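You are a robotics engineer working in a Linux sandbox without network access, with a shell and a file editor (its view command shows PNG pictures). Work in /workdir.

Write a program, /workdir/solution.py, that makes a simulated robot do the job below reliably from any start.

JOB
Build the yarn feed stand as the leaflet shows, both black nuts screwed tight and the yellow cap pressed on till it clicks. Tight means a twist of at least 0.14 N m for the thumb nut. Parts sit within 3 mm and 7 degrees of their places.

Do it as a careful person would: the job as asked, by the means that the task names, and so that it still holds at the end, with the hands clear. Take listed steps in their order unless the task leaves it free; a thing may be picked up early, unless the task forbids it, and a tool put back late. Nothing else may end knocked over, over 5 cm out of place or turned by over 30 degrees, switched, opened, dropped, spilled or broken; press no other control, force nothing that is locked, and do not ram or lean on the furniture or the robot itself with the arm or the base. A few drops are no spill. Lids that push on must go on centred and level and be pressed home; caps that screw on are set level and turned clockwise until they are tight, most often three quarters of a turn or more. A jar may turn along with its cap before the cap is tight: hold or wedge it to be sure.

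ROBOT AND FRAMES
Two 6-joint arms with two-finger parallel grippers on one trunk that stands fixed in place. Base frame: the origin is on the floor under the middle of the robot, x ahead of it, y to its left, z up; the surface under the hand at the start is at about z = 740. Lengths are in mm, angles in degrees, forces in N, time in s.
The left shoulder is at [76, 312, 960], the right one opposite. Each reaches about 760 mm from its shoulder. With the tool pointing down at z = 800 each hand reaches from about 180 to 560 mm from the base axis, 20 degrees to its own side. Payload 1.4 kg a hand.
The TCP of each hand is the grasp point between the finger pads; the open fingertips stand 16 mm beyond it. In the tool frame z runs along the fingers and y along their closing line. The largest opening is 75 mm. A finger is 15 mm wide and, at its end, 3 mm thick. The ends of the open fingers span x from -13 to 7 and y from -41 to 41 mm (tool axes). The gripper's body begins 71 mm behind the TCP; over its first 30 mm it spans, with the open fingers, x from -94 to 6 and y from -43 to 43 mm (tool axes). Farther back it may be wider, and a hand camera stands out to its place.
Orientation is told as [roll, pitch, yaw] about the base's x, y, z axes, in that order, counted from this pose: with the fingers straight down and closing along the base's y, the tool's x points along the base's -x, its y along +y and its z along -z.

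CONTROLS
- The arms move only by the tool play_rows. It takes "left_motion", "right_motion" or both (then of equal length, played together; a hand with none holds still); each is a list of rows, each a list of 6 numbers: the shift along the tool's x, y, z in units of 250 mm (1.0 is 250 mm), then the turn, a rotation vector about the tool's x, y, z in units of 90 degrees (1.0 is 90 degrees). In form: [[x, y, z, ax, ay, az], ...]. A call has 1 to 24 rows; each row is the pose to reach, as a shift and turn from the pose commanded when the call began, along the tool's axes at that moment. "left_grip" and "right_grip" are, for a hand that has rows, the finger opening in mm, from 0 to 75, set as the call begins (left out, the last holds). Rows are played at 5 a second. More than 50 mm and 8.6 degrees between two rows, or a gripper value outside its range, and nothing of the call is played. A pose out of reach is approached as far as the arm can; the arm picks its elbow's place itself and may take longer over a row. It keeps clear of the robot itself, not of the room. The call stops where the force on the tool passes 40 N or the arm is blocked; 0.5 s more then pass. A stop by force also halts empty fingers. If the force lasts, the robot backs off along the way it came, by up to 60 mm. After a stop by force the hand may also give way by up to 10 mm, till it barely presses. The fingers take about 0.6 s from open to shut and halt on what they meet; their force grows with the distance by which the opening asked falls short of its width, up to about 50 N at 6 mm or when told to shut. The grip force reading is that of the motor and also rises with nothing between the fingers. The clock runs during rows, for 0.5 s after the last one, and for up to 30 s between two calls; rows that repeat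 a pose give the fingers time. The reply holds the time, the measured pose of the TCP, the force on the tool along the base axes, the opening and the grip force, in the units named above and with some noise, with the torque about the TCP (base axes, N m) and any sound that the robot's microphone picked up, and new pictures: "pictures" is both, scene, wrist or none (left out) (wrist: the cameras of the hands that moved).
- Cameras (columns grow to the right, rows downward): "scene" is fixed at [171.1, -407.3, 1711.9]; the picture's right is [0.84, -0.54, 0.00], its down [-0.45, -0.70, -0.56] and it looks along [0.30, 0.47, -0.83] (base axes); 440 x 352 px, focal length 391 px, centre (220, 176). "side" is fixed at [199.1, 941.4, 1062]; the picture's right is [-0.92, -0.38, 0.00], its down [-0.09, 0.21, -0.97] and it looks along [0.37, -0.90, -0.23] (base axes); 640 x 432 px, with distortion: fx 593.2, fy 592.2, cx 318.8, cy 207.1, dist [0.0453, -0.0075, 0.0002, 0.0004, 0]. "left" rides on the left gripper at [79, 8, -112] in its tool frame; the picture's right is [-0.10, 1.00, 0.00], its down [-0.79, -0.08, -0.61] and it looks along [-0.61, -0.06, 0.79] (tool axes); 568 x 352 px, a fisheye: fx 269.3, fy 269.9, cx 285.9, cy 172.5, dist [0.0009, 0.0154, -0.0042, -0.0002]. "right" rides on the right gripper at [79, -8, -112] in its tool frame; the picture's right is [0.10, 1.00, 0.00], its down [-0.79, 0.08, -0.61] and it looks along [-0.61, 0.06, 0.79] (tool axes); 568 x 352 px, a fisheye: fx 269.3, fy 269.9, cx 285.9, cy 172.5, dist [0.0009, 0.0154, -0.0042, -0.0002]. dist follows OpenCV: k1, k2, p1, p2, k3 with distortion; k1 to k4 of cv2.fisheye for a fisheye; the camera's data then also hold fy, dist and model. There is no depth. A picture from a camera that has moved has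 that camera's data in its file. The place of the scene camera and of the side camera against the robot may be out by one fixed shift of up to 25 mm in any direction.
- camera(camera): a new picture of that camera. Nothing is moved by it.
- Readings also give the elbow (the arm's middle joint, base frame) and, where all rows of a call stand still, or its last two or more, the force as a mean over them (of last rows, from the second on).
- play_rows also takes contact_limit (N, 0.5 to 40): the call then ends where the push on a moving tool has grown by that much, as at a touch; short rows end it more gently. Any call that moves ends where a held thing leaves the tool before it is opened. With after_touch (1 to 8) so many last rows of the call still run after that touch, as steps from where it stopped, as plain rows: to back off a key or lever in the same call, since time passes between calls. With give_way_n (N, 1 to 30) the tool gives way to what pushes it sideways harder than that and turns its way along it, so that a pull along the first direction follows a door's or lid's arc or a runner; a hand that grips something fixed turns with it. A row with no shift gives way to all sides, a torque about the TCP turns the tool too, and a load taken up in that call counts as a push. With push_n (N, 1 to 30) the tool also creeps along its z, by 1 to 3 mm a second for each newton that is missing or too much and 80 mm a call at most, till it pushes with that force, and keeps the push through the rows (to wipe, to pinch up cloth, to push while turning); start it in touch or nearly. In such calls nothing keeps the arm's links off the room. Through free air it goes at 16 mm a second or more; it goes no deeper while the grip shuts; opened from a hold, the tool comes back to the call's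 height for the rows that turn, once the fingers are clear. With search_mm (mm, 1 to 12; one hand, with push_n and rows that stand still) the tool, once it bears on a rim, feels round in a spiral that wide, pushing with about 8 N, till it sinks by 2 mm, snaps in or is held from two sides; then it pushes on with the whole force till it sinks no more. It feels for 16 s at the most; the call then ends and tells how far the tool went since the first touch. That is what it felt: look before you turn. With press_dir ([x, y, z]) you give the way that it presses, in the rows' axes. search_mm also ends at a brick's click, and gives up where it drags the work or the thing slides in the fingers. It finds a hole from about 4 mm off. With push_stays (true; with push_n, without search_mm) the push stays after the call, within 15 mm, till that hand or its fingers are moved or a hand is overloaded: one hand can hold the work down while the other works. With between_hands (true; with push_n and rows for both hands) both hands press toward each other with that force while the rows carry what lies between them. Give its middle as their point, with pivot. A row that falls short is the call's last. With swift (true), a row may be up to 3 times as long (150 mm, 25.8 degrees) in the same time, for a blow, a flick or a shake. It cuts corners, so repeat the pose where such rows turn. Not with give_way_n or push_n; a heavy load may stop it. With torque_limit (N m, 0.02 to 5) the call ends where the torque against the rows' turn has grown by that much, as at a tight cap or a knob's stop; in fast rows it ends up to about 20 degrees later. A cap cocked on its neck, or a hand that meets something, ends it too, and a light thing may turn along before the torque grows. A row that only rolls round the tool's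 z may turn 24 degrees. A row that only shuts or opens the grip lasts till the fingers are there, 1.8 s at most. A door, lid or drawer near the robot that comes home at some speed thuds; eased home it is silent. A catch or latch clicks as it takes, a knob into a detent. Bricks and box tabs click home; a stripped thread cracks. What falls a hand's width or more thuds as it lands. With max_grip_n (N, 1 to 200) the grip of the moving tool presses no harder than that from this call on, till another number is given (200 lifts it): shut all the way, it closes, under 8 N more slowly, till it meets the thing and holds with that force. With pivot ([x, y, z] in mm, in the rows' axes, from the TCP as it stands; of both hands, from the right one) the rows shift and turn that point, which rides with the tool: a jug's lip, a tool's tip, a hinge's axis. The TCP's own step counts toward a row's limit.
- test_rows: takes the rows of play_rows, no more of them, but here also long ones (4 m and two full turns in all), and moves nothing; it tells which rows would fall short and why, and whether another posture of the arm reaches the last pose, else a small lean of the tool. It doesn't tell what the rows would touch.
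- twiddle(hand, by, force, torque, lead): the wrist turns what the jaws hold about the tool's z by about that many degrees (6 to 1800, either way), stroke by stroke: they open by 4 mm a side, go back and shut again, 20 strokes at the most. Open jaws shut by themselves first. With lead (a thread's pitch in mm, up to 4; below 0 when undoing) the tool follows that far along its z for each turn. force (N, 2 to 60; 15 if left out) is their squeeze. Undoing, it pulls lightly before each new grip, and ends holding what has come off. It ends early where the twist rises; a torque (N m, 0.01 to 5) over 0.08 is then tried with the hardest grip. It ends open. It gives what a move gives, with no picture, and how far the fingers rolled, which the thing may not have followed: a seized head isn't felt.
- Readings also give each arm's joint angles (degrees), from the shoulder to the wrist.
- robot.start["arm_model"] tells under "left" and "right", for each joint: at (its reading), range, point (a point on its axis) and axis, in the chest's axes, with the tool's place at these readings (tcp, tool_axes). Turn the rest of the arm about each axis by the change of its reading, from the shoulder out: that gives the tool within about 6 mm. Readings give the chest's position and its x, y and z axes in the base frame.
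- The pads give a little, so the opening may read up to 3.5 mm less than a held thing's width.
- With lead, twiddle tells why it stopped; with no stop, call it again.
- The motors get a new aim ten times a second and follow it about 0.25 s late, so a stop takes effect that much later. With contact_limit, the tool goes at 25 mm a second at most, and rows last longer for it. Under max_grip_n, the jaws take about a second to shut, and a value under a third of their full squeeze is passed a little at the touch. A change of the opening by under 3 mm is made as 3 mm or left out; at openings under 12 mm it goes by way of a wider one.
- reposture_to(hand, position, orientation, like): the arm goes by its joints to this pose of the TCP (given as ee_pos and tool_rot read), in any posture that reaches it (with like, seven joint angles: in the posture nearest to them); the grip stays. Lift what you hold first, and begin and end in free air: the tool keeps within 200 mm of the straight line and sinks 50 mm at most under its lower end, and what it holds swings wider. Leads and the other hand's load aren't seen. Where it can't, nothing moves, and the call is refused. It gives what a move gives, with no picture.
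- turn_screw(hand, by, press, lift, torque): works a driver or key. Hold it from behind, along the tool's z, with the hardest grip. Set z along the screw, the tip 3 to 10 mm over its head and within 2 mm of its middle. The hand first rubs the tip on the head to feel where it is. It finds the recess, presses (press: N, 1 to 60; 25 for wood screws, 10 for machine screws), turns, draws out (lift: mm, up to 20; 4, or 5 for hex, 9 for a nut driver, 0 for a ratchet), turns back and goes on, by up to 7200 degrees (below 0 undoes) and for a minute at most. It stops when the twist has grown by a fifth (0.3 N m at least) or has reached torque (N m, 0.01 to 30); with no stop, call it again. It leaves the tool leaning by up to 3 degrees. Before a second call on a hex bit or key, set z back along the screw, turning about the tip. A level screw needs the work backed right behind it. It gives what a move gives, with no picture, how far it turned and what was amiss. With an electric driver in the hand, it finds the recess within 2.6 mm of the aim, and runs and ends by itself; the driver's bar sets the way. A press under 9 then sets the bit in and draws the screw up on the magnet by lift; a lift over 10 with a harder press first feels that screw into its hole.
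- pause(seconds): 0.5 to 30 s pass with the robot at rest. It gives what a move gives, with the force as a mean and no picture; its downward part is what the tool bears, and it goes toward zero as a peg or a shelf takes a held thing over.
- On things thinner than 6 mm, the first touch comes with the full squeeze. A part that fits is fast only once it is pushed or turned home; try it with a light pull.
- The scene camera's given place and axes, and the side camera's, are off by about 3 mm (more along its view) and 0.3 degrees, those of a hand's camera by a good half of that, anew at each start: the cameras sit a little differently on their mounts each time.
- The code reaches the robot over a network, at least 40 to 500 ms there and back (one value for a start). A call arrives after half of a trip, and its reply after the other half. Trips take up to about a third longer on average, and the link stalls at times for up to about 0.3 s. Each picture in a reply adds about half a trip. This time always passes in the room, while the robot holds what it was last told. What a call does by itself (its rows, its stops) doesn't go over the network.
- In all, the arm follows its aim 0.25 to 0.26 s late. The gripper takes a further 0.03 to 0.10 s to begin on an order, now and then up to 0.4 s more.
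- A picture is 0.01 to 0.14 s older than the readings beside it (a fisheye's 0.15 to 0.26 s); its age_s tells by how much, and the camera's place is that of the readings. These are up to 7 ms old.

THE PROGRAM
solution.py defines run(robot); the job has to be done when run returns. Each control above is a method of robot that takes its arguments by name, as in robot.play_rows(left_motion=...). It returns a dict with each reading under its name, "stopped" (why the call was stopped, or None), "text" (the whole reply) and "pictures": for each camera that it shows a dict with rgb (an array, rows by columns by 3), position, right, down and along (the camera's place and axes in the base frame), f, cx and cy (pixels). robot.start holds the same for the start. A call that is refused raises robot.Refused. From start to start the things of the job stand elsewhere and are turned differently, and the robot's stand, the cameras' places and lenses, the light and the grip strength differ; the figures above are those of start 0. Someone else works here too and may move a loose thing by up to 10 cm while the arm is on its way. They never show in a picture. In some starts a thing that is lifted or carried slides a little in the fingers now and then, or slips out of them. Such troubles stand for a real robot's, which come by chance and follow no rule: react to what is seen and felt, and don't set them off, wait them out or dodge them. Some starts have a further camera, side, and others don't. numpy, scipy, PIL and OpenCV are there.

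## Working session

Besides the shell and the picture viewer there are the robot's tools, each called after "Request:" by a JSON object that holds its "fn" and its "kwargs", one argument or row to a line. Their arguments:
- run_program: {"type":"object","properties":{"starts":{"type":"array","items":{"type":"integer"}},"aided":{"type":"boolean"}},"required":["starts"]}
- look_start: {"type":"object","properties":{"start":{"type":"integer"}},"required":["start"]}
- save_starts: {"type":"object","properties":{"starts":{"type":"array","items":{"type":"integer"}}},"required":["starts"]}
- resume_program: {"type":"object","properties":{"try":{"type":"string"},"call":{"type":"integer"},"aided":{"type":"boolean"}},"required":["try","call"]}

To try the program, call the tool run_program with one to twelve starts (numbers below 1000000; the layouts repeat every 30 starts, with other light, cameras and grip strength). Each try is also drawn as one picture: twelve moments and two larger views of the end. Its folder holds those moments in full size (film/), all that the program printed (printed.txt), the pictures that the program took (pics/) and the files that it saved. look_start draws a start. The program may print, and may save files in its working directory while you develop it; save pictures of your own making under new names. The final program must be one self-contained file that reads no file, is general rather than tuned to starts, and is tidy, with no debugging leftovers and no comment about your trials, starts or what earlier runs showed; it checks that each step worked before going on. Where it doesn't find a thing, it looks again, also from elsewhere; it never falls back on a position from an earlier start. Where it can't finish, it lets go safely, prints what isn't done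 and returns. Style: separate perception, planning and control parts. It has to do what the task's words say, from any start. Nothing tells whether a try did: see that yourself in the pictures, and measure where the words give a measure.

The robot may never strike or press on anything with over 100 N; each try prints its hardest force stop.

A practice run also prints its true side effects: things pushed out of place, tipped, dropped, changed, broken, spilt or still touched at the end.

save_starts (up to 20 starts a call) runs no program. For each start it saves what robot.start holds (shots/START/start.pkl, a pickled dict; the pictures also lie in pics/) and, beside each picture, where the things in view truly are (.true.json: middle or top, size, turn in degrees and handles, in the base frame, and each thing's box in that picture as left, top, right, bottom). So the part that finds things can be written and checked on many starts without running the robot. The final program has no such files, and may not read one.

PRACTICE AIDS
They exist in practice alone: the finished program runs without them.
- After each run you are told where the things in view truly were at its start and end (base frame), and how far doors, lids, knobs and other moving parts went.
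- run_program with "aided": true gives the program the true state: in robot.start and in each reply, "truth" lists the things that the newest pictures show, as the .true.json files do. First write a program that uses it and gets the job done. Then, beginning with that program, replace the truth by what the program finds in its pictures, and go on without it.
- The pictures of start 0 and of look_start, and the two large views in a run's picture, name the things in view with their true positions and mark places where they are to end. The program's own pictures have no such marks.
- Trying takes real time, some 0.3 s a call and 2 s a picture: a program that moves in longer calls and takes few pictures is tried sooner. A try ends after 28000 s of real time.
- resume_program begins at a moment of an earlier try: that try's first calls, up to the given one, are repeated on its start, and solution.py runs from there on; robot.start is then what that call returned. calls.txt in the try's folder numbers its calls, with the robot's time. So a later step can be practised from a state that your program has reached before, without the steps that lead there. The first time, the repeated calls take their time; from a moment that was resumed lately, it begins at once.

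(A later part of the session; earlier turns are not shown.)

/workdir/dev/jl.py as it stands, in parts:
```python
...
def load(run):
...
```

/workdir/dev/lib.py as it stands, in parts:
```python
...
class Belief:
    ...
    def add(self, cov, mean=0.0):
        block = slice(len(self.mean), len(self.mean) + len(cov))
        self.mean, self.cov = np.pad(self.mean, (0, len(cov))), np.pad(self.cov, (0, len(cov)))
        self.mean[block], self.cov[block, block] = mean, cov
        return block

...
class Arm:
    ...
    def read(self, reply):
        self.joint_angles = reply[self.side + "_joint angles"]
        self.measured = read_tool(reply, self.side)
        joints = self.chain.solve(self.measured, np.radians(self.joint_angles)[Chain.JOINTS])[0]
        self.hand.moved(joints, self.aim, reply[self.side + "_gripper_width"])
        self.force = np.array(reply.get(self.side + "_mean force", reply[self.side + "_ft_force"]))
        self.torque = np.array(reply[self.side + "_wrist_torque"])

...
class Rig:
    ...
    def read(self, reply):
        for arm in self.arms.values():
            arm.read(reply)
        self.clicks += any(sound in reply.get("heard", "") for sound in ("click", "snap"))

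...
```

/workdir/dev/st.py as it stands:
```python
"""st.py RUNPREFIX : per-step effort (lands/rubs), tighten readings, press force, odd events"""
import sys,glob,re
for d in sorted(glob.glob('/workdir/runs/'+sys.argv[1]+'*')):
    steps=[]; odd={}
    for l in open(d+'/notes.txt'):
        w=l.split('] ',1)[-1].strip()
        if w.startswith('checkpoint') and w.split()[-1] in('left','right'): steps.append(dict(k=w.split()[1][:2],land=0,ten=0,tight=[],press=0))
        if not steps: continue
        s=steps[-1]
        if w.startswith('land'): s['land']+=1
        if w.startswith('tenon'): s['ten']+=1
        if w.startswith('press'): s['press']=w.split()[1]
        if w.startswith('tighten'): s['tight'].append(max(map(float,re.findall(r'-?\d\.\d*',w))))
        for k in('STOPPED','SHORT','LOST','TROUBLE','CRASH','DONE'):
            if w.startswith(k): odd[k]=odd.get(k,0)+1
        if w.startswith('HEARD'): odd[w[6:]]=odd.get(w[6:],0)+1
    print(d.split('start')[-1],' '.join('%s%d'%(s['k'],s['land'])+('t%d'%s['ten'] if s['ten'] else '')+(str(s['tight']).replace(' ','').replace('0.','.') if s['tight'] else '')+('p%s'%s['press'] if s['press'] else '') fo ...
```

Request:
{"fn": "run_program", "kwargs": {
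  "starts": [47,55,56,57,58,59,60,61,62,63,64,65],
  "aided": true
}}

```text
start 47: the program ran to its end; ended at 1527 s after 586 calls; force stops 1, the hardest at 40 N; side effects: none; picture: runs/022_start47/film.png
truly, at the start (base frame, mm): feed stand base middle [511.0, 30.0, 779.0], turned -93.0 degrees; tension disc middle [356.0, 289.0, 752.0], turned -82.0 degrees; wax ring middle [371.0, 180.0, 754.0], turned -82.0 degrees; brass weight middle [348.0, 343.0, 753.0], turned -82.0 degrees; cone seat middle [645.0, 84.0, 745.0], turned -98.0 degrees; yarn cone middle [779.0, -136.0, 785.0], turned -91.0 degrees; tension disc middle [357.0, -179.0, 752.0], turned -98.0 degrees; wax ring middle [373.0, -70.0, 754.0], turned -98.0 degrees; brass weight middle [349.0, -234.0, 753.0], turned -98.0 degrees; cone seat middle [515.0, -164.0, 745.0], turned -109.0 degrees; yarn cone middle [639.0, 188.0, 785.0], turned -96.0 degrees; square mast middle [660.0, -163.0, 837.0], turned -116.0 degrees; guide bar middle [631.0, 406.0, 747.0], turned -86.0 degrees; thumb nut middle [363.0, 235.0, 754.0], turned -82.0 degrees; thumb nut middle [365.0, -125.0, 754.0], turned -98.0 degrees; mast cap middle [484.0, -239.0, 748.0], turned -105.0 degrees
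truly, at the end (base frame, mm): feed stand base middle [511.0, 30.0, 779.0], turned -93.0 degrees; tension disc middle [474.0, 77.0, 770.0], turned -99.0 degrees; wax ring middle [474.0, 78.0, 781.0], turned -80.0 degrees; brass weight middle [474.0, 78.0, 792.0], turned -115.0 degrees; cone seat middle [551.0, 118.0, 759.0], turned -68.0 degrees; yarn cone middle [779.0, -135.0, 785.0], turned -90.0 degrees; tension disc middle [469.0, -13.0, 770.0], turned -75.0 degrees; wax ring middle [468.0, -13.0, 781.0], turned -100.0 degrees; brass weight middle [469.0, -12.0, 792.0], turned -74.0 degrees; cone seat middle [541.0, -62.0, 759.0], turned -99.0 degrees; yarn cone middle [639.0, 188.0, 785.0], turned -96.0 degrees; square mast middle [595.0, -175.0, 838.0], turned -114.0 degrees; guide bar middle [631.0, 406.0, 747.0], turned -86.0 degrees; thumb nut middle [474.0, 77.0, 808.0], turned -76.0 degrees; thumb nut middle [469.0, -13.0, 808.0], turned -74.0 degrees; mast cap middle [484.0, -239.0, 748.0], turned -105.0 degrees
thumb nut: the left arm did not finish a move: a pose was out of reach
red cone: the red cone is not where it was
red cone: the red cone is not where it was
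red cone: the red cone is not where it was
red cone: the red cone is not where it was
red cone: the red cone is not where it was
red cone: the red cone is not where it was
red cone: the right arm did not finish a move: stopped in row 9 (right hand): the force on the tool passed its limit at 40 N (the readings are from after the stop); the commanded pose is now the measured one
red cone: the right arm did not finish a move: stopped in row 14 (right hand): the arm was blocked; the commanded pose is now the measured one
GAVE UP the red cone could not be fitted

start 55: the program ran to its end; ended at 1387 s after 629 calls; force stops 0; side effects: none; picture: runs/022_start55/film.png
truly, at the start (base frame, mm): feed stand base middle [498.0, 36.0, 779.0], turned -89.0 degrees; tension disc middle [427.0, 361.0, 752.0], turned -73.0 degrees; wax ring middle [458.0, 255.0, 754.0], turned -73.0 degrees; brass weight middle [411.0, 414.0, 753.0], turned -73.0 degrees; cone seat middle [567.0, 246.0, 745.0], turned -84.0 degrees; yarn cone middle [621.0, -240.0, 785.0], turned -101.0 degrees; tension disc middle [435.0, -270.0, 752.0], turned -74.0 degrees; wax ring middle [404.0, -164.0, 754.0], turned -74.0 degrees; brass weight middle [450.0, -323.0, 753.0], turned -74.0 degrees; cone seat middle [554.0, -154.0, 745.0], turned -103.0 degrees; yarn cone middle [637.0, 150.0, 785.0], turned -71.0 degrees; square mast middle [711.0, -98.0, 837.0], turned -86.0 degrees; guide bar middle [614.0, 413.0, 747.0], turned -98.0 degrees; thumb nut middle [442.0, 308.0, 754.0], turned -73.0 degrees; thumb nut middle [420.0, -217.0, 754.0], turned -74.0 degrees; mast cap middle [663.0, -167.0, 748.0], turned -81.0 degrees
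truly, at the end (base frame, mm): feed stand base middle [498.0, 36.0, 779.0], turned -89.0 degrees; tension disc middle [458.0, 80.0, 770.0], turned -108.0 degrees; wax ring middle [458.0, 81.0, 781.0], turned -101.0 degrees; brass weight middle [457.0, 81.0, 792.0], turned -108.0 degrees; cone seat middle [567.0, 246.0, 745.0], turned -84.0 degrees; yarn cone middle [621.0, -240.0, 785.0], turned -101.0 degrees; tension disc middle [459.0, -10.0, 770.0], turned -36.0 degrees; wax ring middle [459.0, -10.0, 781.0], turned -49.0 degrees; brass weight middle [458.0, -10.0, 792.0], turned -22.0 degrees; cone seat middle [554.0, -154.0, 745.0], turned -103.0 degrees; yarn cone middle [637.0, 150.0, 785.0], turned -71.0 degrees; square mast middle [711.0, -98.0, 837.0], turned -86.0 degrees; guide bar middle [614.0, 413.0, 747.0], turned -98.0 degrees; thumb nut middle [458.0, 80.0, 808.0], turned -65.0 degrees; thumb nut middle [459.0, -10.0, 808.0], turned 84.0 degrees; mast cap middle [663.0, -167.0, 748.0], turned -81.0 degrees
thumb nut: the fingers have shut on nothing
thumb nut: the right arm did not finish a move: stopped in row 4 (right hand): the arm was blocked; the commanded pose is now the measured one
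thumb nut: the fingers have shut on nothing
thumb nut: the right arm did not finish a move: stopped in row 4 (right hand): the arm was blocked; the commanded pose is now the measured one
thumb nut: the fingers have shut on nothing
thumb nut: the right arm did not finish a move: stopped in row 8 (right hand): the arm was blocked (hand on something outside); the commanded pose is now the measured one
thumb nut: the right arm did not finish a move: stopped in row 4 (right hand): the arm was blocked; the commanded pose is now the measured one
thumb nut: the fingers have shut on nothing
GAVE UP the thumb nut could not be fitted

start 56: the program ran to its end; ended at 1459 s after 589 calls; force stops 0; side effects: none; picture: runs/022_start56/film.png
truly, at the start (base frame, mm): feed stand base middle [538.0, 28.0, 779.0], turned -94.0 degrees; tension disc middle [407.0, 286.0, 752.0], turned -90.0 degrees; wax ring middle [407.0, 176.0, 754.0], turned -90.0 degrees; brass weight middle [407.0, 341.0, 753.0], turned -90.0 degrees; cone seat middle [541.0, 222.0, 745.0], turned -113.0 degrees; yarn cone middle [618.0, -285.0, 785.0], turned -76.0 degrees; tension disc middle [359.0, -142.0, 752.0], turned -108.0 degrees; wax ring middle [394.0, -38.0, 754.0], turned -108.0 degrees; brass weight middle [342.0, -194.0, 753.0], turned -108.0 degrees; cone seat middle [494.0, -198.0, 745.0], turned -78.0 degrees; yarn cone middle [648.0, 221.0, 785.0], turned -92.0 degrees; square mast middle [690.0, -152.0, 837.0], turned -90.0 degrees; guide bar middle [552.0, 423.0, 747.0], turned -107.0 degrees; thumb nut middle [407.0, 231.0, 754.0], turned -90.0 degrees; thumb nut middle [377.0, -90.0, 754.0], turned -108.0 degrees; mast cap middle [552.0, -310.0,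 748.0], turned -110.0 degrees
truly, at the end (base frame, mm): feed stand base middle [538.0, 28.0, 779.0], turned -94.0 degrees; tension disc middle [501.0, 76.0, 770.0], turned -113.0 degrees; wax ring middle [501.0, 76.0, 781.0], turned -102.0 degrees; brass weight middle [501.0, 76.0, 792.0], turned -130.0 degrees; cone seat middle [579.0, 116.0, 759.0], turned -123.0 degrees; yarn cone middle [580.0, 116.0, 810.0], turned -38.0 degrees; tension disc middle [496.0, -14.0, 770.0], turned -133.0 degrees; wax ring middle [495.0, -14.0, 781.0], turned -129.0 degrees; brass weight middle [495.0, -14.0, 792.0], turned -123.0 degrees; cone seat middle [568.0, -64.0, 759.0], turned -56.0 degrees; yarn cone middle [567.0, -63.0, 810.0], turned -120.0 degrees; square mast middle [573.0, 26.0, 845.0], turned -93.0 degrees; guide bar middle [574.0, 26.0, 921.0], turned 87.0 degrees; thumb nut middle [501.0, 76.0, 808.0], turned -80.0 degrees; thumb nut middle [496.0, -14.0, 808.0], turned -86.0 degrees; mast cap middle [573.0, 26.0, 936.0], turned -76.0 degrees

start 57: the program ran to its end; ended at 1668 s after 625 calls; force stops 0; side effects: none; picture: runs/022_start57/film.png
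truly, at the start (base frame, mm): feed stand base middle [504.0, 36.0, 779.0], turned -88.0 degrees; tension disc middle [367.0, 271.0, 752.0], turned -91.0 degrees; wax ring middle [365.0, 161.0, 754.0], turned -91.0 degrees; brass weight middle [368.0, 326.0, 753.0], turned -91.0 degrees; cone seat middle [500.0, 231.0, 745.0], turned -77.0 degrees; yarn cone middle [683.0, -293.0, 785.0], turned -129.0 degrees; tension disc middle [441.0, -292.0, 752.0], turned -91.0 degrees; wax ring middle [443.0, -182.0, 754.0], turned -91.0 degrees; brass weight middle [440.0, -347.0, 753.0], turned -91.0 degrees; cone seat middle [582.0, -192.0, 745.0], turned -90.0 degrees; yarn cone middle [631.0, 208.0, 785.0], turned -91.0 degrees; square mast middle [676.0, -137.0, 837.0], turned -111.0 degrees; guide bar middle [579.0, 378.0, 747.0], turned -80.0 degrees; thumb nut middle [366.0, 216.0, 754.0], turned -91.0 degrees; thumb nut middle [442.0, -237.0, 754.0], turned -91.0 degrees; mast cap middle [516.0, -289.0, 748.0], turned -92.0 degrees
truly, at the end (base frame, mm): feed stand base middle [504.0, 36.0, 779.0], turned -88.0 degrees; tension disc middle [462.0, 80.0, 770.0], turned -110.0 degrees; wax ring middle [462.0, 80.0, 781.0], turned -86.0 degrees; brass weight middle [462.0, 80.0, 792.0], turned -123.0 degrees; cone seat middle [536.0, 127.0, 759.0], turned -89.0 degrees; yarn cone middle [535.0, 126.0, 810.0], turned -86.0 degrees; tension disc middle [465.0, -10.0, 770.0], turned -62.0 degrees; wax ring middle [465.0, -10.0, 781.0], turned -73.0 degrees; brass weight middle [465.0, -10.0, 792.0], turned -47.0 degrees; cone seat middle [541.0, -54.0, 759.0], turned -74.0 degrees; yarn cone middle [540.0, -53.0, 810.0], turned -125.0 degrees; square mast middle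 [539.0, 37.0, 845.0], turned -88.0 degrees; guide bar middle [539.0, 37.0, 921.0], turned -87.0 degrees; thumb nut middle [463.0, 80.0, 808.0], turned -86.0 degrees; thumb nut middle [465.0, -10.0, 808.0], turned -45.0 degrees; mast cap middle [539.0, 37.0, 936.0], turned -58.0 degrees
tension disc: the left arm did not finish a move: a pose was out of reach
blue cone: the blue cone is not where it was

start 58: the program ran to its end; ended at 1470 s after 573 calls; force stops 0; side effects: none; picture: runs/022_start58/film.png
truly, at the start (base frame, mm): feed stand base middle [515.0, 30.0, 779.0], turned -86.0 degrees; tension disc middle [427.0, 320.0, 752.0], turned -98.0 degrees; wax ring middle [411.0, 211.0, 754.0], turned -98.0 degrees; brass weight middle [435.0, 374.0, 753.0], turned -98.0 degrees; cone seat middle [552.0, 221.0, 745.0], turned -93.0 degrees; yarn cone middle [636.0, -227.0, 785.0], turned -81.0 degrees; tension disc middle [372.0, -251.0, 752.0], turned -53.0 degrees; wax ring middle [306.0, -163.0, 754.0], turned -53.0 degrees; brass weight middle [405.0, -295.0, 753.0], turned -53.0 degrees; cone seat middle [530.0, -200.0, 745.0], turned -96.0 degrees; yarn cone middle [631.0, 216.0, 785.0], turned -86.0 degrees; square mast middle [727.0, -170.0, 837.0], turned -92.0 degrees; guide bar middle [524.0, 397.0, 747.0], turned -83.0 degrees; thumb nut middle [419.0, 265.0, 754.0], turned -98.0 degrees; thumb nut middle [339.0, -207.0, 754.0], turned -53.0 degrees; mast cap middle [611.0, -153.0, 748.0], turned -65.0 degrees
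truly, at the end (base frame, mm): feed stand base middle [515.0, 30.0, 779.0], turned -86.0 degrees; tension disc middle [472.0, 72.0, 770.0], turned -140.0 degrees; wax ring middle [472.0, 72.0, 781.0], turned -111.0 degrees; brass weight middle [472.0, 73.0, 792.0], turned -128.0 degrees; cone seat middle [544.0, 122.0, 759.0], turned -103.0 degrees; yarn cone middle [544.0, 121.0, 810.0], turned -47.0 degrees; tension disc middle [479.0, -17.0, 770.0], turned -36.0 degrees; wax ring middle [478.0, -18.0, 781.0], turned -62.0 degrees; brass weight middle [478.0, -18.0, 792.0], turned -28.0 degrees; cone seat middle [557.0, -58.0, 759.0], turned -81.0 degrees; yarn cone middle [557.0, -59.0, 810.0], turned -114.0 degrees; square mast middle [550.0, 32.0, 845.0], turned -86.0 degrees; guide bar middle [550.0, 32.0, 921.0], turned -86.0 degrees; thumb nut middle [473.0, 72.0, 808.0], turned -98.0 degrees; thumb nut middle [478.0, -18.0, 808.0], turned -21.0 degrees; mast cap middle [550.0, 32.0, 936.0], turned -46.0 degrees

start 59: the program ran to its end; ended at 1385 s after 593 calls; force stops 0; side effects: none; picture: runs/022_start59/film.png
truly, at the start (base frame, mm): feed stand base middle [511.0, 26.0, 779.0], turned -89.0 degrees; tension disc middle [444.0, 313.0, 752.0], turned -98.0 degrees; wax ring middle [428.0, 204.0, 754.0], turned -98.0 degrees; brass weight middle [452.0, 367.0, 753.0], turned -98.0 degrees; cone seat middle [538.0, 227.0, 745.0], turned -88.0 degrees; yarn cone middle [571.0, -339.0, 785.0], turned -91.0 degrees; tension disc middle [451.0, -300.0, 752.0], turned -84.0 degrees; wax ring middle [439.0, -191.0, 754.0], turned -84.0 degrees; brass weight middle [457.0, -355.0, 753.0], turned -84.0 degrees; cone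 seat middle [551.0, -164.0, 745.0], turned -73.0 degrees; yarn cone middle [678.0, 130.0, 785.0], turned -110.0 degrees; square mast middle [691.0, -90.0, 837.0], turned -59.0 degrees; guide bar middle [623.0, 390.0, 747.0], turned -112.0 degrees; thumb nut middle [436.0, 258.0, 754.0], turned -98.0 degrees; thumb nut middle [445.0, -245.0, 754.0], turned -84.0 degrees; mast cap middle [517.0, -244.0, 748.0], turned -123.0 degrees
truly, at the end (base frame, mm): feed stand base middle [511.0, 26.0, 779.0], turned -89.0 degrees; tension disc middle [470.0, 71.0, 770.0], turned -139.0 degrees; wax ring middle [469.0, 70.0, 781.0], turned -126.0 degrees; brass weight middle [469.0, 71.0, 792.0], turned -139.0 degrees; cone seat middle [544.0, 117.0, 759.0], turned -100.0 degrees; yarn cone middle [544.0, 116.0, 810.0], turned -44.0 degrees; tension disc middle [472.0, -20.0, 770.0], turned -40.0 degrees; wax ring middle [472.0, -20.0, 781.0], turned -66.0 degrees; brass weight middle [472.0, -19.0, 792.0], turned -38.0 degrees; cone seat middle [548.0, -63.0, 759.0], turned -62.0 degrees; yarn cone middle [548.0, -63.0, 810.0], turned -131.0 degrees; square mast middle [546.0, 27.0, 845.0], turned -89.0 degrees; guide bar middle [546.0, 27.0, 921.0], turned 92.0 degrees; thumb nut middle [470.0, 71.0, 808.0], turned -100.0 degrees; thumb nut middle [472.0, -19.0, 808.0], turned -33.0 degrees; mast cap middle [546.0, 27.0, 936.0], turned -95.0 degrees

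start 60: the program ran to its end; ended at 1392 s after 599 calls; force stops 0; side effects: none; picture: runs/022_start60/film.png
truly, at the start (base frame, mm): feed stand base middle [494.0, 27.0, 779.0], turned -89.0 degrees; tension disc middle [480.0, 360.0, 752.0], turned -96.0 degrees; wax ring middle [469.0, 250.0, 754.0], turned -96.0 degrees; brass weight middle [486.0, 414.0, 753.0], turned -96.0 degrees; cone seat middle [590.0, 250.0, 745.0], turned -100.0 degrees; yarn cone middle [734.0, -234.0, 785.0], turned -63.0 degrees; tension disc middle [488.0, -258.0, 752.0], turned -90.0 degrees; wax ring middle [488.0, -148.0, 754.0], turned -90.0 degrees; brass weight middle [488.0, -313.0, 753.0], turned -90.0 degrees; cone seat middle [606.0, -158.0, 745.0], turned -90.0 degrees; yarn cone middle [650.0, 165.0, 785.0], turned -128.0 degrees; square mast middle [735.0, -97.0, 837.0], turned -106.0 degrees; guide bar middle [593.0, 416.0, 747.0], turned -96.0 degrees; thumb nut middle [475.0, 305.0, 754.0], turned -96.0 degrees; thumb nut middle [488.0, -203.0, 754.0], turned -90.0 degrees; mast cap middle [431.0, -228.0, 748.0], turned -71.0 degrees
truly, at the end (base frame, mm): feed stand base middle [494.0, 27.0, 779.0], turned -89.0 degrees; tension disc middle [453.0, 71.0, 770.0], turned -134.0 degrees; wax ring middle [453.0, 71.0, 781.0], turned -120.0 degrees; brass weight middle [452.0, 71.0, 792.0], turned -143.0 degrees; cone seat middle [527.0, 117.0, 759.0], turned -117.0 degrees; yarn cone middle [526.0, 116.0, 810.0], turned -25.0 degrees; tension disc middle [454.0, -19.0, 770.0], turned -46.0 degrees; wax ring middle [455.0, -19.0, 781.0], turned -73.0 degrees; brass weight middle [454.0, -19.0, 792.0], turned -35.0 degrees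; cone seat middle [530.0, -63.0, 759.0], turned -77.0 degrees; yarn cone middle [529.0, -62.0, 810.0], turned -153.0 degrees; square mast middle [529.0, 27.0, 845.0], turned -89.0 degrees; guide bar middle [529.0, 27.0, 921.0], turned 93.0 degrees; thumb nut middle [453.0, 71.0, 808.0], turned -93.0 degrees; thumb nut middle [455.0, -19.0, 808.0], turned -44.0 degrees; mast cap middle [529.0, 27.0, 936.0], turned -46.0 degrees

start 61: the program ran to its end; ended at 1619 s after 585 calls; force stops 0; side effects: none; picture: runs/022_start61/film.png
truly, at the start (base frame, mm): feed stand base middle [491.0, 25.0, 779.0], turned -92.0 degrees; tension disc middle [358.0, 319.0, 752.0], turned -79.0 degrees; wax ring middle [379.0, 211.0, 754.0], turned -79.0 degrees; brass weight middle [348.0, 373.0, 753.0], turned -79.0 degrees; cone seat middle [493.0, 231.0, 745.0], turned -91.0 degrees; yarn cone middle [620.0, -274.0, 785.0], turned -99.0 degrees; tension disc middle [408.0, -264.0, 752.0], turned -62.0 degrees; wax ring middle [357.0, -167.0, 754.0], turned -62.0 degrees; brass weight middle [434.0, -313.0, 753.0], turned -62.0 degrees; cone seat middle [613.0, -163.0, 745.0], turned -92.0 degrees; yarn cone middle [637.0, 242.0, 785.0], turned -100.0 degrees; square mast middle [712.0, -121.0, 837.0], turned -114.0 degrees; guide bar middle [574.0, 415.0, 747.0], turned -118.0 degrees; thumb nut middle [368.0, 265.0, 754.0], turned -79.0 degrees; thumb nut middle [383.0, -216.0, 754.0], turned -62.0 degrees; mast cap middle [530.0, -228.0, 748.0], turned -91.0 degrees
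truly, at the end (base frame, mm): feed stand base middle [491.0, 25.0, 779.0], turned -92.0 degrees; tension disc middle [452.0, 71.0, 770.0], turned -105.0 degrees; wax ring middle [452.0, 71.0, 781.0], turned -94.0 degrees; brass weight middle [452.0, 71.0, 792.0], turned -125.0 degrees; cone seat middle [528.0, 113.0, 759.0], turned -102.0 degrees; yarn cone middle [528.0, 112.0, 810.0], turned -61.0 degrees; tension disc middle [450.0, -20.0, 770.0], turned -36.0 degrees; wax ring middle [450.0, -19.0, 781.0], turned -69.0 degrees; brass weight middle [449.0, -19.0, 792.0], turned -35.0 degrees; cone seat middle [524.0, -67.0, 759.0], turned -69.0 degrees; yarn cone middle [523.0, -67.0, 810.0], turned -132.0 degrees; square mast middle [526.0, 24.0, 845.0], turned -92.0 degrees; guide bar middle [526.0, 24.0, 921.0], turned 89.0 degrees; thumb nut middle [452.0, 71.0, 808.0], turned -83.0 degrees; thumb nut middle [449.0, -19.0, 808.0], turned -22.0 degrees; mast cap middle [526.0, 24.0, 936.0], turned -66.0 degrees

start 62: the program ran to its end; ended at 1401 s after 605 calls; force stops 0; side effects: none; picture: runs/022_start62/film.png
truly, at the start (base frame, mm): feed stand base middle [505.0, 30.0, 779.0], turned -90.0 degrees; tension disc middle [461.0, 350.0, 752.0], turned -78.0 degrees; wax ring middle [485.0, 242.0, 754.0], turned -78.0 degrees; brass weight middle [450.0, 403.0, 753.0], turned -78.0 degrees; cone seat middle [639.0, 147.0, 745.0], turned -75.0 degrees; yarn cone middle [746.0, -201.0, 785.0], turned -116.0 degrees; tension disc middle [369.0, -198.0, 752.0], turned -95.0 degrees; wax ring middle [378.0, -89.0, 754.0], turned -95.0 degrees; brass weight middle [365.0, -253.0, 753.0], turned -95.0 degrees; cone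 seat middle [492.0, -188.0, 745.0], turned -80.0 degrees; yarn cone middle [643.0, 270.0, 785.0], turned -89.0 degrees; square mast middle [643.0, -187.0, 837.0], turned -101.0 degrees; guide bar middle [558.0, 423.0, 747.0], turned -94.0 degrees; thumb nut middle [473.0, 296.0, 754.0], turned -78.0 degrees; thumb nut middle [374.0, -144.0, 754.0], turned -95.0 degrees; mast cap middle [596.0, -298.0, 748.0], turned -60.0 degrees
truly, at the end (base frame, mm): feed stand base middle [505.0, 30.0, 779.0], turned -90.0 degrees; tension disc middle [465.0, 75.0, 770.0], turned -99.0 degrees; wax ring middle [465.0, 75.0, 781.0], turned -99.0 degrees; brass weight middle [465.0, 75.0, 792.0], turned -121.0 degrees; cone seat middle [540.0, 120.0, 759.0], turned -70.0 degrees; yarn cone middle [541.0, 121.0, 810.0], turned -113.0 degrees; tension disc middle [465.0, -15.0, 770.0], turned -85.0 degrees; wax ring middle [464.0, -15.0, 781.0], turned -92.0 degrees; brass weight middle [465.0, -15.0, 792.0], turned -68.0 degrees; cone seat middle [540.0, -61.0, 759.0], turned -67.0 degrees; yarn cone middle [541.0, -61.0, 810.0], turned -122.0 degrees; square mast middle [540.0, 30.0, 845.0], turned -90.0 degrees; guide bar middle [540.0, 29.0, 921.0], turned 88.0 degrees; thumb nut middle [465.0, 75.0, 808.0], turned -74.0 degrees; thumb nut middle [465.0, -15.0, 808.0], turned -70.0 degrees; mast cap middle [540.0, 30.0, 936.0], turned -26.0 degrees

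start 63: the program ran to its end; ended at 1528 s after 625 calls; force stops 0; side effects: none; picture: runs/022_start63/film.png
truly, at the start (base frame, mm): feed stand base middle [515.0, 32.0, 779.0], turned -93.0 degrees; tension disc middle [352.0, 301.0, 752.0], turned -114.0 degrees; wax ring middle [308.0, 200.0, 754.0], turned -114.0 degrees; brass weight middle [374.0, 352.0, 753.0], turned -114.0 degrees; cone seat middle [488.0, 266.0, 745.0], turned -65.0 degrees; yarn cone middle [556.0, -343.0, 785.0], turned -125.0 degrees; tension disc middle [371.0, -209.0, 752.0], turned -90.0 degrees; wax ring middle [372.0, -99.0, 754.0], turned -90.0 degrees; brass weight middle [371.0, -264.0, 753.0], turned -90.0 degrees; cone seat middle [512.0, -198.0, 745.0], turned -74.0 degrees; yarn cone middle [645.0, 280.0, 785.0], turned -72.0 degrees; square mast middle [694.0, -180.0, 837.0], turned -104.0 degrees; guide bar middle [513.0, 423.0, 747.0], turned -101.0 degrees; thumb nut middle [330.0, 251.0, 754.0], turned -114.0 degrees; thumb nut middle [372.0, -154.0, 754.0], turned -90.0 degrees; mast cap middle [573.0, -274.0, 748.0], turned -76.0 degrees
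truly, at the end (base frame, mm): feed stand base middle [515.0, 32.0, 779.0], turned -93.0 degrees; tension disc middle [477.0, 78.0, 770.0], turned -153.0 degrees; wax ring middle [477.0, 79.0, 781.0], turned -109.0 degrees; brass weight middle [477.0, 79.0, 792.0], turned -150.0 degrees; cone seat middle [555.0, 120.0, 759.0], turned -81.0 degrees; yarn cone middle [555.0, 120.0, 810.0], turned -80.0 degrees; tension disc middle [473.0, -12.0, 770.0], turned -56.0 degrees; wax ring middle [473.0, -11.0, 781.0], turned -88.0 degrees; brass weight middle [473.0, -12.0, 792.0], turned -65.0 degrees; cone seat middle [546.0, -61.0, 759.0], turned -61.0 degrees; yarn cone middle [546.0, -60.0, 810.0], turned -107.0 degrees; square mast middle [550.0, 30.0, 845.0], turned -93.0 degrees; guide bar middle [550.0, 30.0, 921.0], turned 91.0 degrees; thumb nut middle [477.0, 78.0, 808.0], turned -103.0 degrees; thumb nut middle [473.0, -12.0, 808.0], turned -61.0 degrees; mast cap middle [550.0, 30.0, 936.0], turned -45.0 degrees

start 64: the program ran to its end; ended at 1526 s after 655 calls; force stops 0; side effects: none; picture: runs/022_start64/film.png
truly, at the start (base frame, mm): feed stand base middle [499.0, 24.0, 779.0], turned -88.0 degrees; tension disc middle [372.0, 319.0, 752.0], turned -62.0 degrees; wax ring middle [423.0, 222.0, 754.0], turned -62.0 degrees; brass weight middle [346.0, 368.0, 753.0], turned -62.0 degrees; cone seat middle [515.0, 226.0, 745.0], turned -75.0 degrees; yarn cone middle [669.0, -241.0, 785.0], turned -95.0 degrees; tension disc middle [380.0, -273.0, 752.0], turned -88.0 degrees; wax ring middle [375.0, -163.0, 754.0], turned -88.0 degrees; brass weight middle [382.0, -328.0, 753.0], turned -88.0 degrees; cone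 seat middle [507.0, -185.0, 745.0], turned -89.0 degrees; yarn cone middle [643.0, 162.0, 785.0], turned -123.0 degrees; square mast middle [688.0, -140.0, 837.0], turned -61.0 degrees; guide bar middle [545.0, 419.0, 747.0], turned -103.0 degrees; thumb nut middle [397.0, 270.0, 754.0], turned -62.0 degrees; thumb nut middle [377.0, -218.0, 754.0], turned -88.0 degrees; mast cap middle [474.0, -297.0, 748.0], turned -128.0 degrees
truly, at the end (base frame, mm): feed stand base middle [499.0, 24.0, 779.0], turned -88.0 degrees; tension disc middle [457.0, 67.0, 770.0], turned -102.0 degrees; wax ring middle [457.0, 67.0, 781.0], turned -87.0 degrees; brass weight middle [457.0, 67.0, 792.0], turned -108.0 degrees; cone seat middle [531.0, 115.0, 759.0], turned -87.0 degrees; yarn cone middle [532.0, 115.0, 810.0], turned -59.0 degrees; tension disc middle [461.0, -23.0, 770.0], turned -58.0 degrees; wax ring middle [461.0, -23.0, 781.0], turned -66.0 degrees; brass weight middle [461.0, -23.0, 792.0], turned -38.0 degrees; cone seat middle [538.0, -65.0, 759.0], turned -76.0 degrees; yarn cone middle [537.0, -64.0, 810.0], turned -144.0 degrees; square mast middle [534.0, 25.0, 845.0], turned -88.0 degrees; guide bar middle [534.0, 25.0, 921.0], turned 94.0 degrees; thumb nut middle [457.0, 67.0, 808.0], turned -58.0 degrees; thumb nut middle [461.0, -23.0, 808.0], turned -49.0 degrees; mast cap middle [534.0, 25.0, 936.0], turned -93.0 degrees
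brass weight: the right arm did not finish a move: stopped in row 6 (right hand): the held thing left the tool; the commanded pose is now the measured one
guide bar: the bar does not go over the tenon

start 65: the program ran to its end; ended at 2050 s after 770 calls; force stops 0; side effects: none; picture: runs/022_start65/film.png
truly, at the start (base frame, mm): feed stand base middle [505.0, 30.0, 779.0], turned -90.0 degrees; tension disc middle [431.0, 339.0, 752.0], turned -125.0 degrees; wax ring middle [368.0, 248.0, 754.0], turned -125.0 degrees; brass weight middle [462.0, 384.0, 753.0], turned -125.0 degrees; cone seat middle [631.0, 170.0, 745.0], turned -97.0 degrees; yarn cone middle [661.0, -297.0, 785.0], turned -85.0 degrees; tension disc middle [453.0, -256.0, 752.0], turned -61.0 degrees; wax ring middle [400.0, -160.0, 754.0], turned -61.0 degrees; brass weight middle [480.0, -304.0, 753.0], turned -61.0 degrees; cone seat middle [589.0, -185.0, 745.0], turned -107.0 degrees; yarn cone middle [644.0, 262.0, 785.0], turned -98.0 degrees; square mast middle [689.0, -181.0, 837.0], turned -70.0 degrees; guide bar middle [556.0, 377.0, 747.0], turned -77.0 degrees; thumb nut middle [399.0, 293.0, 754.0], turned -125.0 degrees; thumb nut middle [427.0, -208.0, 754.0], turned -61.0 degrees; mast cap middle [550.0, -266.0, 748.0], turned -126.0 degrees
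truly, at the end (base frame, mm): feed stand base middle [460.0, 16.0, 779.0], turned -111.0 degrees; tension disc middle [440.0, 73.0, 770.0], turned 180.0 degrees; wax ring middle [440.0, 73.0, 781.0], turned -166.0 degrees; brass weight middle [439.0, 73.0, 792.0], turned 165.0 degrees; cone seat middle [525.0, 88.0, 759.0], turned -116.0 degrees; yarn cone middle [527.0, 89.0, 810.0], turned -43.0 degrees; tension disc middle [407.0, -11.0, 770.0], turned -52.0 degrees; wax ring middle [407.0, -11.0, 781.0], turned -57.0 degrees; brass weight middle [406.0, -11.0, 792.0], turned -34.0 degrees; cone seat middle [460.0, -81.0, 759.0], turned -153.0 degrees; yarn cone middle [459.0, -80.0, 810.0], turned -143.0 degrees; square mast middle [493.0, 4.0, 845.0], turned -21.0 degrees; guide bar middle [493.0, 4.0, 921.0], turned 69.0 degrees; thumb nut middle [439.0, 73.0, 808.0], turned -161.0 degrees; thumb nut middle [407.0, -11.0, 808.0], turned -42.0 degrees; mast cap middle [493.0, 4.0, 936.0], turned -89.0 degrees
cone seat: the right arm did not finish a move: stopped in row 6 (right hand): the held thing left the tool; the commanded pose is now the measured one
cone seat: the right arm did not finish a move: stopped in row 6 (right hand): the held thing left the tool; the commanded pose is now the measured one
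cone seat: the base is not to be made out
cone seat: the base is not to be made out
cone seat: the base is not to be made out
cone seat: the base is not to be made out
cone seat: the base is not to be made out
```

```bash
cd /workdir && python3 dev/st.py 022; d=$(ls -d runs/022_start65*); awk '/checkpoint cone seat right/{f=1} /checkpoint red/{f=0} f' $d/notes.txt | cut -c1-150 | grep -v "held cone" | head -70
```

```text
47 te1 te1 wa1 wa1 br1 br1 th10[.28,.35] th1[.1,.43] co1 co1 re0 SHORT:1 TROUB:10 LOST:6 STOPP:2
55 te1 te1 wa1 wa1 br1 br1 th2[.31] th1[.09,.08,.08,.1,.07,.06,.08,.07,.07,.09] TROUB:9 STOPP:4
56 te1 te1 wa1 wa1 br1 br1 th1[.32] th2[.1,.34] co1 co1 re1 bl1 ma1 gu1t1 ca1p12 snap:1 DONE:1
57 te2 te1 wa1 wa1 br1 br1 th1[.09,.38] th1[.09,.35] co1 co1 re1 bl1 ma1 gu4t3 ca1p14 SHORT:1 TROUB:2 LOST:1 snap:1 DONE:1
58 te1 te1 wa1 wa1 br1 br1 th1[.3] th1[.32] co1 co1 re1 bl1 ma1 gu1t1 ca5p16 LOST:1 snap:1 DONE:1
59 te1 te1 wa1 wa1 br1 br1 th1[.28] th1[.08,.07,.36] co1 co1 re1 bl1 ma1 gu1t1 ca1p4 snap:1 DONE:1
60 te1 te1 wa1 wa1 br1 br1 th1[.28,.4] th1[.08,.37] co1 co1 re1 bl1 ma1 gu2t5 ca1p12 LOST:1 snap:1 DONE:1
61 te1 te1 wa1 wa1 br1 br1 th2[.31] th1[.08,.31] co1 co1 re1 bl1 ma1 gu2t7 ca1p14 snap:1 DONE:1
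62 te1 te1 wa1 wa1 br1 br1 th1[.41] th1[.09,.33] co1 co1 re1 bl1 ma1 gu1t1 ca1p14 snap:1 DONE:1
63 te1 te1 wa1 wa1 br1 br1 th1[.28] th1[.1,.33] co1 co1 re1 bl1 ma1 gu6t9 ca1p18 snap:1 DONE:1
64 te1 te1 wa1 wa1 br1 br1 th1[.08,.34] th1[.11,.38] co1 co1 re1 bl1 ma1 gu4t15 ca1p14 STOPP:1 TROUB:2 LOST:1 SHORT:1 snap:1 DONE:1
65 te1 te1 wa1 wa1 br1 br1 th1[.09,.3] th1[.11,.36] co1 co2 re1 bl1 ma1 gu3t1 ca10p18 STOPP:2 TROUB:7 LOST:1 snap:1 DONE:1
[406 1028] checkpoint cone seat right
[406 1028] plan right cone seat 20
[411 1042] take cone seat [ 0.83 -1.55  0.97]
[414 1049]   shut True 52.6 [ 4.4   0.07 15.13]
[422 1073]    land [ 0.7  -0.47] 7.2 7.2 [-4.  -1.9 -0.9]
[423 1076] STOPPED stopped in row 6 (right hand): the held thing left the tool; the comma
[425 1078] TROUBLE the right arm did not finish a move: stopped in row 6 (right hand): the held thing left the tool; the commanded pose is now the mea
[441 1112] STOPPED stopped in row 6 (right hand): the held thing left the tool; the comma
[443 1114] TROUBLE the right arm did not finish a move: stopped in row 6 (right hand): the held thing left the tool; the commanded pose is now the mea
[445 1117] LOST cone seat [ 450. -115.  945.]
[445 1117] search ['cone seat'] [ 450.44 -115.24  740.  ]
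[447 1120] shifted right cap [ 3.4 -0.1  0.   0.   0.   0. ] 0.25 42
[447 1120] FOUND cone seat [447. -92. 753.]
[447 1120] plan right cone seat 25
[449 1126] shifted right cone seat [-2.6 -0.4  0.1  0.   0.   0. ] 0.72 24
[451 1131] take cone seat [4.02 1.24 1.15]
[453 1137] take cone seat [3.28 0.98 0.85]
[455 1142] take cone seat [1.94 0.09 0.68]
[458 1149]   shut True 53.0 [ 4.33 -0.11 18.34]
[470 1185] TROUBLE the base is not to be made out
[487 1228] TROUBLE the base is not to be made out
[503 1270] TROUBLE the base is not to be made out
[519 1312] TROUBLE the base is not to be made out
[533 1351] shifted right cone seat [-1.2 -1.   1.2 -1.5  1.4 -0. ] 0.64 1
[535 1356] TROUBLE the base is not to be made out
[551 1396] FOUND base [448.   2. 740.]
[552 1403]    land [-0.46 -0.7 ] 8.5 8.5 [ 0.3  0.1 -0.1]
[553 1405]    lower [-0.14 -1.16 43.53] [-0.16  0.19  1.48]
[554 1407]    lower [ 0.17 -0.81 13.78] [0.   0.6  1.05]
[555 1409]    lower [ 0.7  -1.39  0.76] [-0.92 -0.26  4.71]
[559 1415] confirm True [0.46 0.4  0.52] 0.7
```

```bash
cd /workdir && cat > dev/tr.py <<'E'
"""tr.py RUN side a b [thing name parts...] : calls with opening, tcp, force and the truths that changed"""
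import sys,glob,pickle,numpy as np
d=sorted(glob.glob('/workdir/runs/'+sys.argv[1]+'*'))[-1]; S,L=pickle.load(open(d+'/log.pkl','rb')); first=int(open(d+'/first.txt').read())
side,a,b=sys.argv[2],int(sys.argv[3]),int(sys.argv[4]); names=sys.argv[5:]; known=set()
for n in range(max(first+1,a-12),min(b,first+len(L))+1):
    name,k,r=L[n-1-first]; new=[]
    for t in r.get('truth') or []:
        key=(t['name'],*map(int,t['centre']),int(t['yaw']),t['tilt'])
        if key not in known and any(x in t['name'] for x in names): new.append(key)
        known.add(key)
    if n>=a:
        rows=k.get(side+'_motion')
        print(n,'%.0f'%r['time_s'],name[:4],len(rows) if rows else '-','g%s'%k[side+'_grip'] if side+'_grip' in k else '','pic' if k.get('pictures') else '',np.round(r[side+'_ee_pos']).astype(int),r[side+'_gripper_width'],np.round(r[side+'_ft_force']).astype(int),(r['stopped'] or '')[15:60],r.get('heard',''),*new)
E
python3 dev/tr.py 022_start65 right 419 448 seat base
```

```text
419 1062 play 2  pic [537 -57 865] 52.6 [0 0 0]   ('cone seat', 538, -60, 849, -91, 2)
420 1067 play 13   [538 -58 846] 52.6 [-2  0 -1]   ('cone seat', 539, -62, 829, -93, 1)
421 1068 play 2  pic [538 -58 846] 52.6 [-1 -1  0]  
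422 1073 play 14   [539 -57 833] 52.5 [-4 -2 -1]   ('cone seat', 540, -61, 817, -92, 3)
423 1076 play 6   [540 -55 822] 28.2 [-1  0  0] 6 (right hand): the held thing left the tool;  ('cone seat', 540, -60, 759, -97, 0)
424 1077 repo -   [540 -55 822] 7.8 [2 1 0]  
425 1078 repo -   [540 -55 822] 7.8 [0 1 0]  
426 1079 play -   [540 -55 822] 7.8 [1 1 0]  
427 1080 play 3   [540 -55 822] 7.8 [0 1 0]  
428 1083 play 7   [540 -56 824] 7.8 [ -4  -2 -14]  
429 1084 play 5   [536 -58 825] 7.8 [ -1   0 -18]   ('feed stand base', 503, 29, 779, -91, 0) ('cone seat', 539, 118, 759, -96, 0) ('cone seat', 536, -62, 759, -98, 0)
430 1086 play 4   [529 -61 827] 7.7 [ -2   0 -19]   ('feed stand base', 498, 27, 779, -93, 0) ('cone seat', 538, 114, 759, -98, 0) ('cone seat', 528, -65, 760, -101, 0)
431 1089 play 9   [527 -62 825] 7.7 [ -5  -2 -15]   ('feed stand base', 498, 26, 779, -94, 0) ('cone seat', 528, -65, 759, -101, 0)
432 1091 play 5   [515 -67 826] 7.7 [ -6  -3 -20]   ('feed stand base', 491, 23, 779, -97, 0) ('cone seat', 536, 108, 759, -102, 0) ('cone seat', 514, -70, 760, -105, 0)
433 1093 play 6   [517 -66 828] 7.7 [  1   2 -20]   ('cone seat', 513, -70, 760, -105, 0)
434 1095 play 10   [513 -67 825] 7.7 [ -6  -3 -15]   ('cone seat', 513, -70, 759, -105, 0)
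435 1097 play 5   [503 -70 827] 7.7 [ -7  -3 -21]   ('feed stand base', 484, 21, 779, -100, 0) ('cone seat', 534, 103, 759, -105, 0) ('cone seat', 502, -74, 760, -108, 0)
436 1099 play 7   [510 -68 830] 7.7 [ -5  -1 -21]   ('feed stand base', 487, 22, 780, -99, 0) ('cone seat', 536, 105, 760, -104, 0) ('cone seat', 507, -72, 761, -106, 0)
437 1102 play 10   [507 -68 826] 7.7 [ -5  -2 -13]   ('feed stand base', 487, 22, 779, -99, 0) ('cone seat', 536, 105, 759, -104, 0) ('cone seat', 507, -72, 759, -106, 0)
438 1104 play 5   [498 -71 828] 7.7 [ -8  -4 -22]   ('feed stand base', 482, 20, 780, -102, 0) ('cone seat', 534, 102, 760, -106, 0) ('cone seat', 497, -75, 760, -109, 0)
439 1106 play 7   [508 -68 833] 7.7 [ -7  -3 -22]   ('feed stand base', 486, 22, 781, -100, 1) ('cone seat', 535, 105, 760, -104, 1) ('cone seat', 505, -73, 763, -107, 1)
440 1110 play -   [509 -68 834] 7.7 [ -7  -2 -22]   ('cone seat', 506, -73, 763, -107, 1)
441 1112 play 13   [466 -98 966] 0.5 [-1  0  1] 6 (right hand): the held thing left the tool;  ('feed stand base', 460, 16, 779, -111, 0) ('cone seat', 525, 88, 759, -116, 0) ('cone seat', 460, -80, 759, -119, 0)
442 1113 repo -   [466 -98 966] 0.5 [ 0  0 -1]  
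443 1114 repo -   [466 -98 966] 0.5 [0 1 0]  
444 1115 play -   [466 -98 966] 0.5 [ 0 -1 -1]  
445 1117 play 3   [466 -98 966] 0.5 [1 0 1]  
446 1119 play 8 g0.0  [ 445 -225  927] 0.5 [3 2 0]  
447 1120 play 2  pic [ 445 -225  927] 0.5 [ 3  2 -1]  
448 1124 play 8 g75.0  [455 -78 827] 74.6 [-2 -3  0]  
```

```bash
cd /workdir && d=$(ls -d runs/022_start55*); awk '/checkpoint thumb nut right/{f=1} f' $d/notes.txt | cut -c1-130 | grep -v -E "shifted" | head -90
```

```text
[265 626] checkpoint thumb nut right
[265 626] plan right thumb nut 20
[270 638] take thumb nut [-0.83 -0.91 -0.17]
[273 644]   shut True 25.0 [ 6.8  -0.07 15.72]
[277 654] held thumb nut True True [ 6.35 -0.03 16.36] 25.0 0.78
[279 659] held thumb nut True True [ 6.17 -0.03 16.62] 25.0 0.31
[281 665]    land [0.3  0.87] 0.5 0.2 [-0.21 -0.05  1.  ]
[283 672]    rub [-0.02  0.18] 2.2 2.5 [-0.5  -0.49  2.8 ]
[287 683] stroke 20 140
[288 686]   back [-6.68 -4.39 -4.42]
[289 690]   back [-0.32 -2.9  -4.12]
[290 693]   back [-3.39 -3.18 -3.53]
[292 698]   nut at 67.64 0.0
[294 704]   turned 54 0.06 [ 1.01 -0.28 -4.05] 24.6
[296 709]   back [4.07 7.49 9.42]
[297 712]   back [-1.16 -3.43 -3.44]
[298 716]   back [-1.43 -4.44 -2.87]
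[301 725]   turned 54 0.03 [ 5.31 -2.65  3.86] 24.8
[304 731]   back [0.65 5.56 7.71]
[305 735]   back [-1.63 -2.96 -1.43]
[306 738]   back [ 0.35 -3.06 -0.09]
[308 744]   turned 54 0.08 [ 3.46 -0.35  1.51] 25.0
[311 750]   back [ 4.54  7.27 11.94]
[312 753]   back [-1.6  -3.11 -1.65]
[313 757]   back [-0.09 -3.18 -1.89]
[315 761]   nut at 66.89 0.0
[317 768]   turned 54 0.04 [ 16.02 -20.29  16.71] 25.0
[320 774]   back [14.76  7.63 15.71]
[321 778]   back [ -7.66 -10.17 -19.53]
[322 781]   back [ -8.35  -7.96 -19.04]
[325 788] TROUBLE the fingers have shut on nothing
[330 796] confirm True [-0.05  0.04  4.68] 0.1
[330 796] stroke 20 140
[331 799] STOPPED stopped in row 4 (right hand): the arm was blocked; the commanded pose
[333 801] TROUBLE the right arm did not finish a move: stopped in row 4 (right hand): the arm was blocked; the commanded pose is n
[336 804] confirm True [-0.05  0.05  4.72] 0.2
[336 804] stroke 20 140
[340 813]   back [ 0.05 -1.89 -1.63]
[341 814]   nut at 68.3 0.0
[343 820]   turned 54 0.06 [ 0.28  1.58 -2.4 ] 24.6
[345 825]   back [0.09 4.2  4.13]
[346 829]   back [ 1.3  -1.99  0.81]
[348 834]   turned 54 0.05 [ 6.75 -5.34  7.55] 25.0
[351 841]   back [0.78 4.9  7.38]
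[352 844]   back [-1.92 -3.56 -1.96]
[353 848]   back [-0.01 -3.36 -3.08]
[356 857]   turned 54 0.07 [ 2.54 -1.93  2.38] 24.6
[359 863]   back [-1.42  2.46  3.58]
[360 866]   back [ 1.87 -0.28  0.86]
[361 867]   nut at 65.4 0.0
[363 873]   turned 54 0.05 [ 21.17 -26.16  26.72] 25.0
[366 880]   back [33.03 15.5   4.85]
[367 883]   back [ -9.46 -10.46 -15.45]
[368 887]   back [ -3.92  -1.25 -11.16]
[371 894] TROUBLE the fingers have shut on nothing
[376 901] confirm True [-0.02  0.05  3.47] 0.1
[376 901] stroke 20 140
[377 904] STOPPED stopped in row 4 (right hand): the arm was blocked; the commanded pose
[379 906] TROUBLE the right arm did not finish a move: stopped in row 4 (right hand): the arm was blocked; the commanded pose is n
[382 909] confirm True [-0.03  0.03  3.6 ] 0.5
[382 909] stroke 20 140
[386 917]   back [ 0.16 -0.91  1.3 ]
[387 918]   nut at 65.24 0.0
[389 924]   turned 54 0.05 [-0.2   0.91 -0.32] 24.8
[391 929]   back [ 2.74  7.5  11.08]
[392 933]   back [ 0.03 -3.02 -1.19]
[393 936]   back [ 0.02 -3.92 -1.34]
[396 945]   turned 54 0.06 [ 4.07 -5.71  6.48] 24.8
[399 951]   back [ 1.59  6.73 10.01]
[400 955]   back [-0.31 -3.11 -0.65]
[402 960]   turned 54 0.07 [ 4.11 -5.19  5.63] 24.6
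[405 966]   back [2.29 6.84 9.62]
[406 970]   back [-0.09 -3.16  0.05]
[407 971]   nut at 66.71 0.0
[409 977]   turned 54 0.06 [3.26 0.35 5.33] 24.8
[412 984]   back [ 3.18  8.52 14.46]
[413 987]   back [ 1.54 -1.17  0.86]
[415 993]   turned 54 0.02 [ 8.96 -9.34 11.5 ] 25.0
[418 999]   back [ 4.92  9.48 14.56]
[419 1003]   back [ 0.28 -2.62 -1.01]
[421 1008]   turned 54 0.05 [ 8.6  -8.82 10.83] 24.8
[424 1015]   back [-0.58  2.4   1.72]
[425 1016]   nut at 63.46 0.0
[427 1020]   turned 159 0.05 [-41.94 -22.03 -26.2 ] 25.0
[430 1025]   back [3.67 0.23 4.36]
[431 1029]   back [-0.25 -1.32  1.29]
[438 1037]   tighten [0.08 0.06 0.09 0.07 0.07 0.06]
[440 1041]   back [ 3.65  7.65 12.46]
[441 1044]   back [ 1.15 -2.16  1.71]
[443 1048]   turned 159 0.06 [-24.08 -14.12 -15.18] 24.8
```

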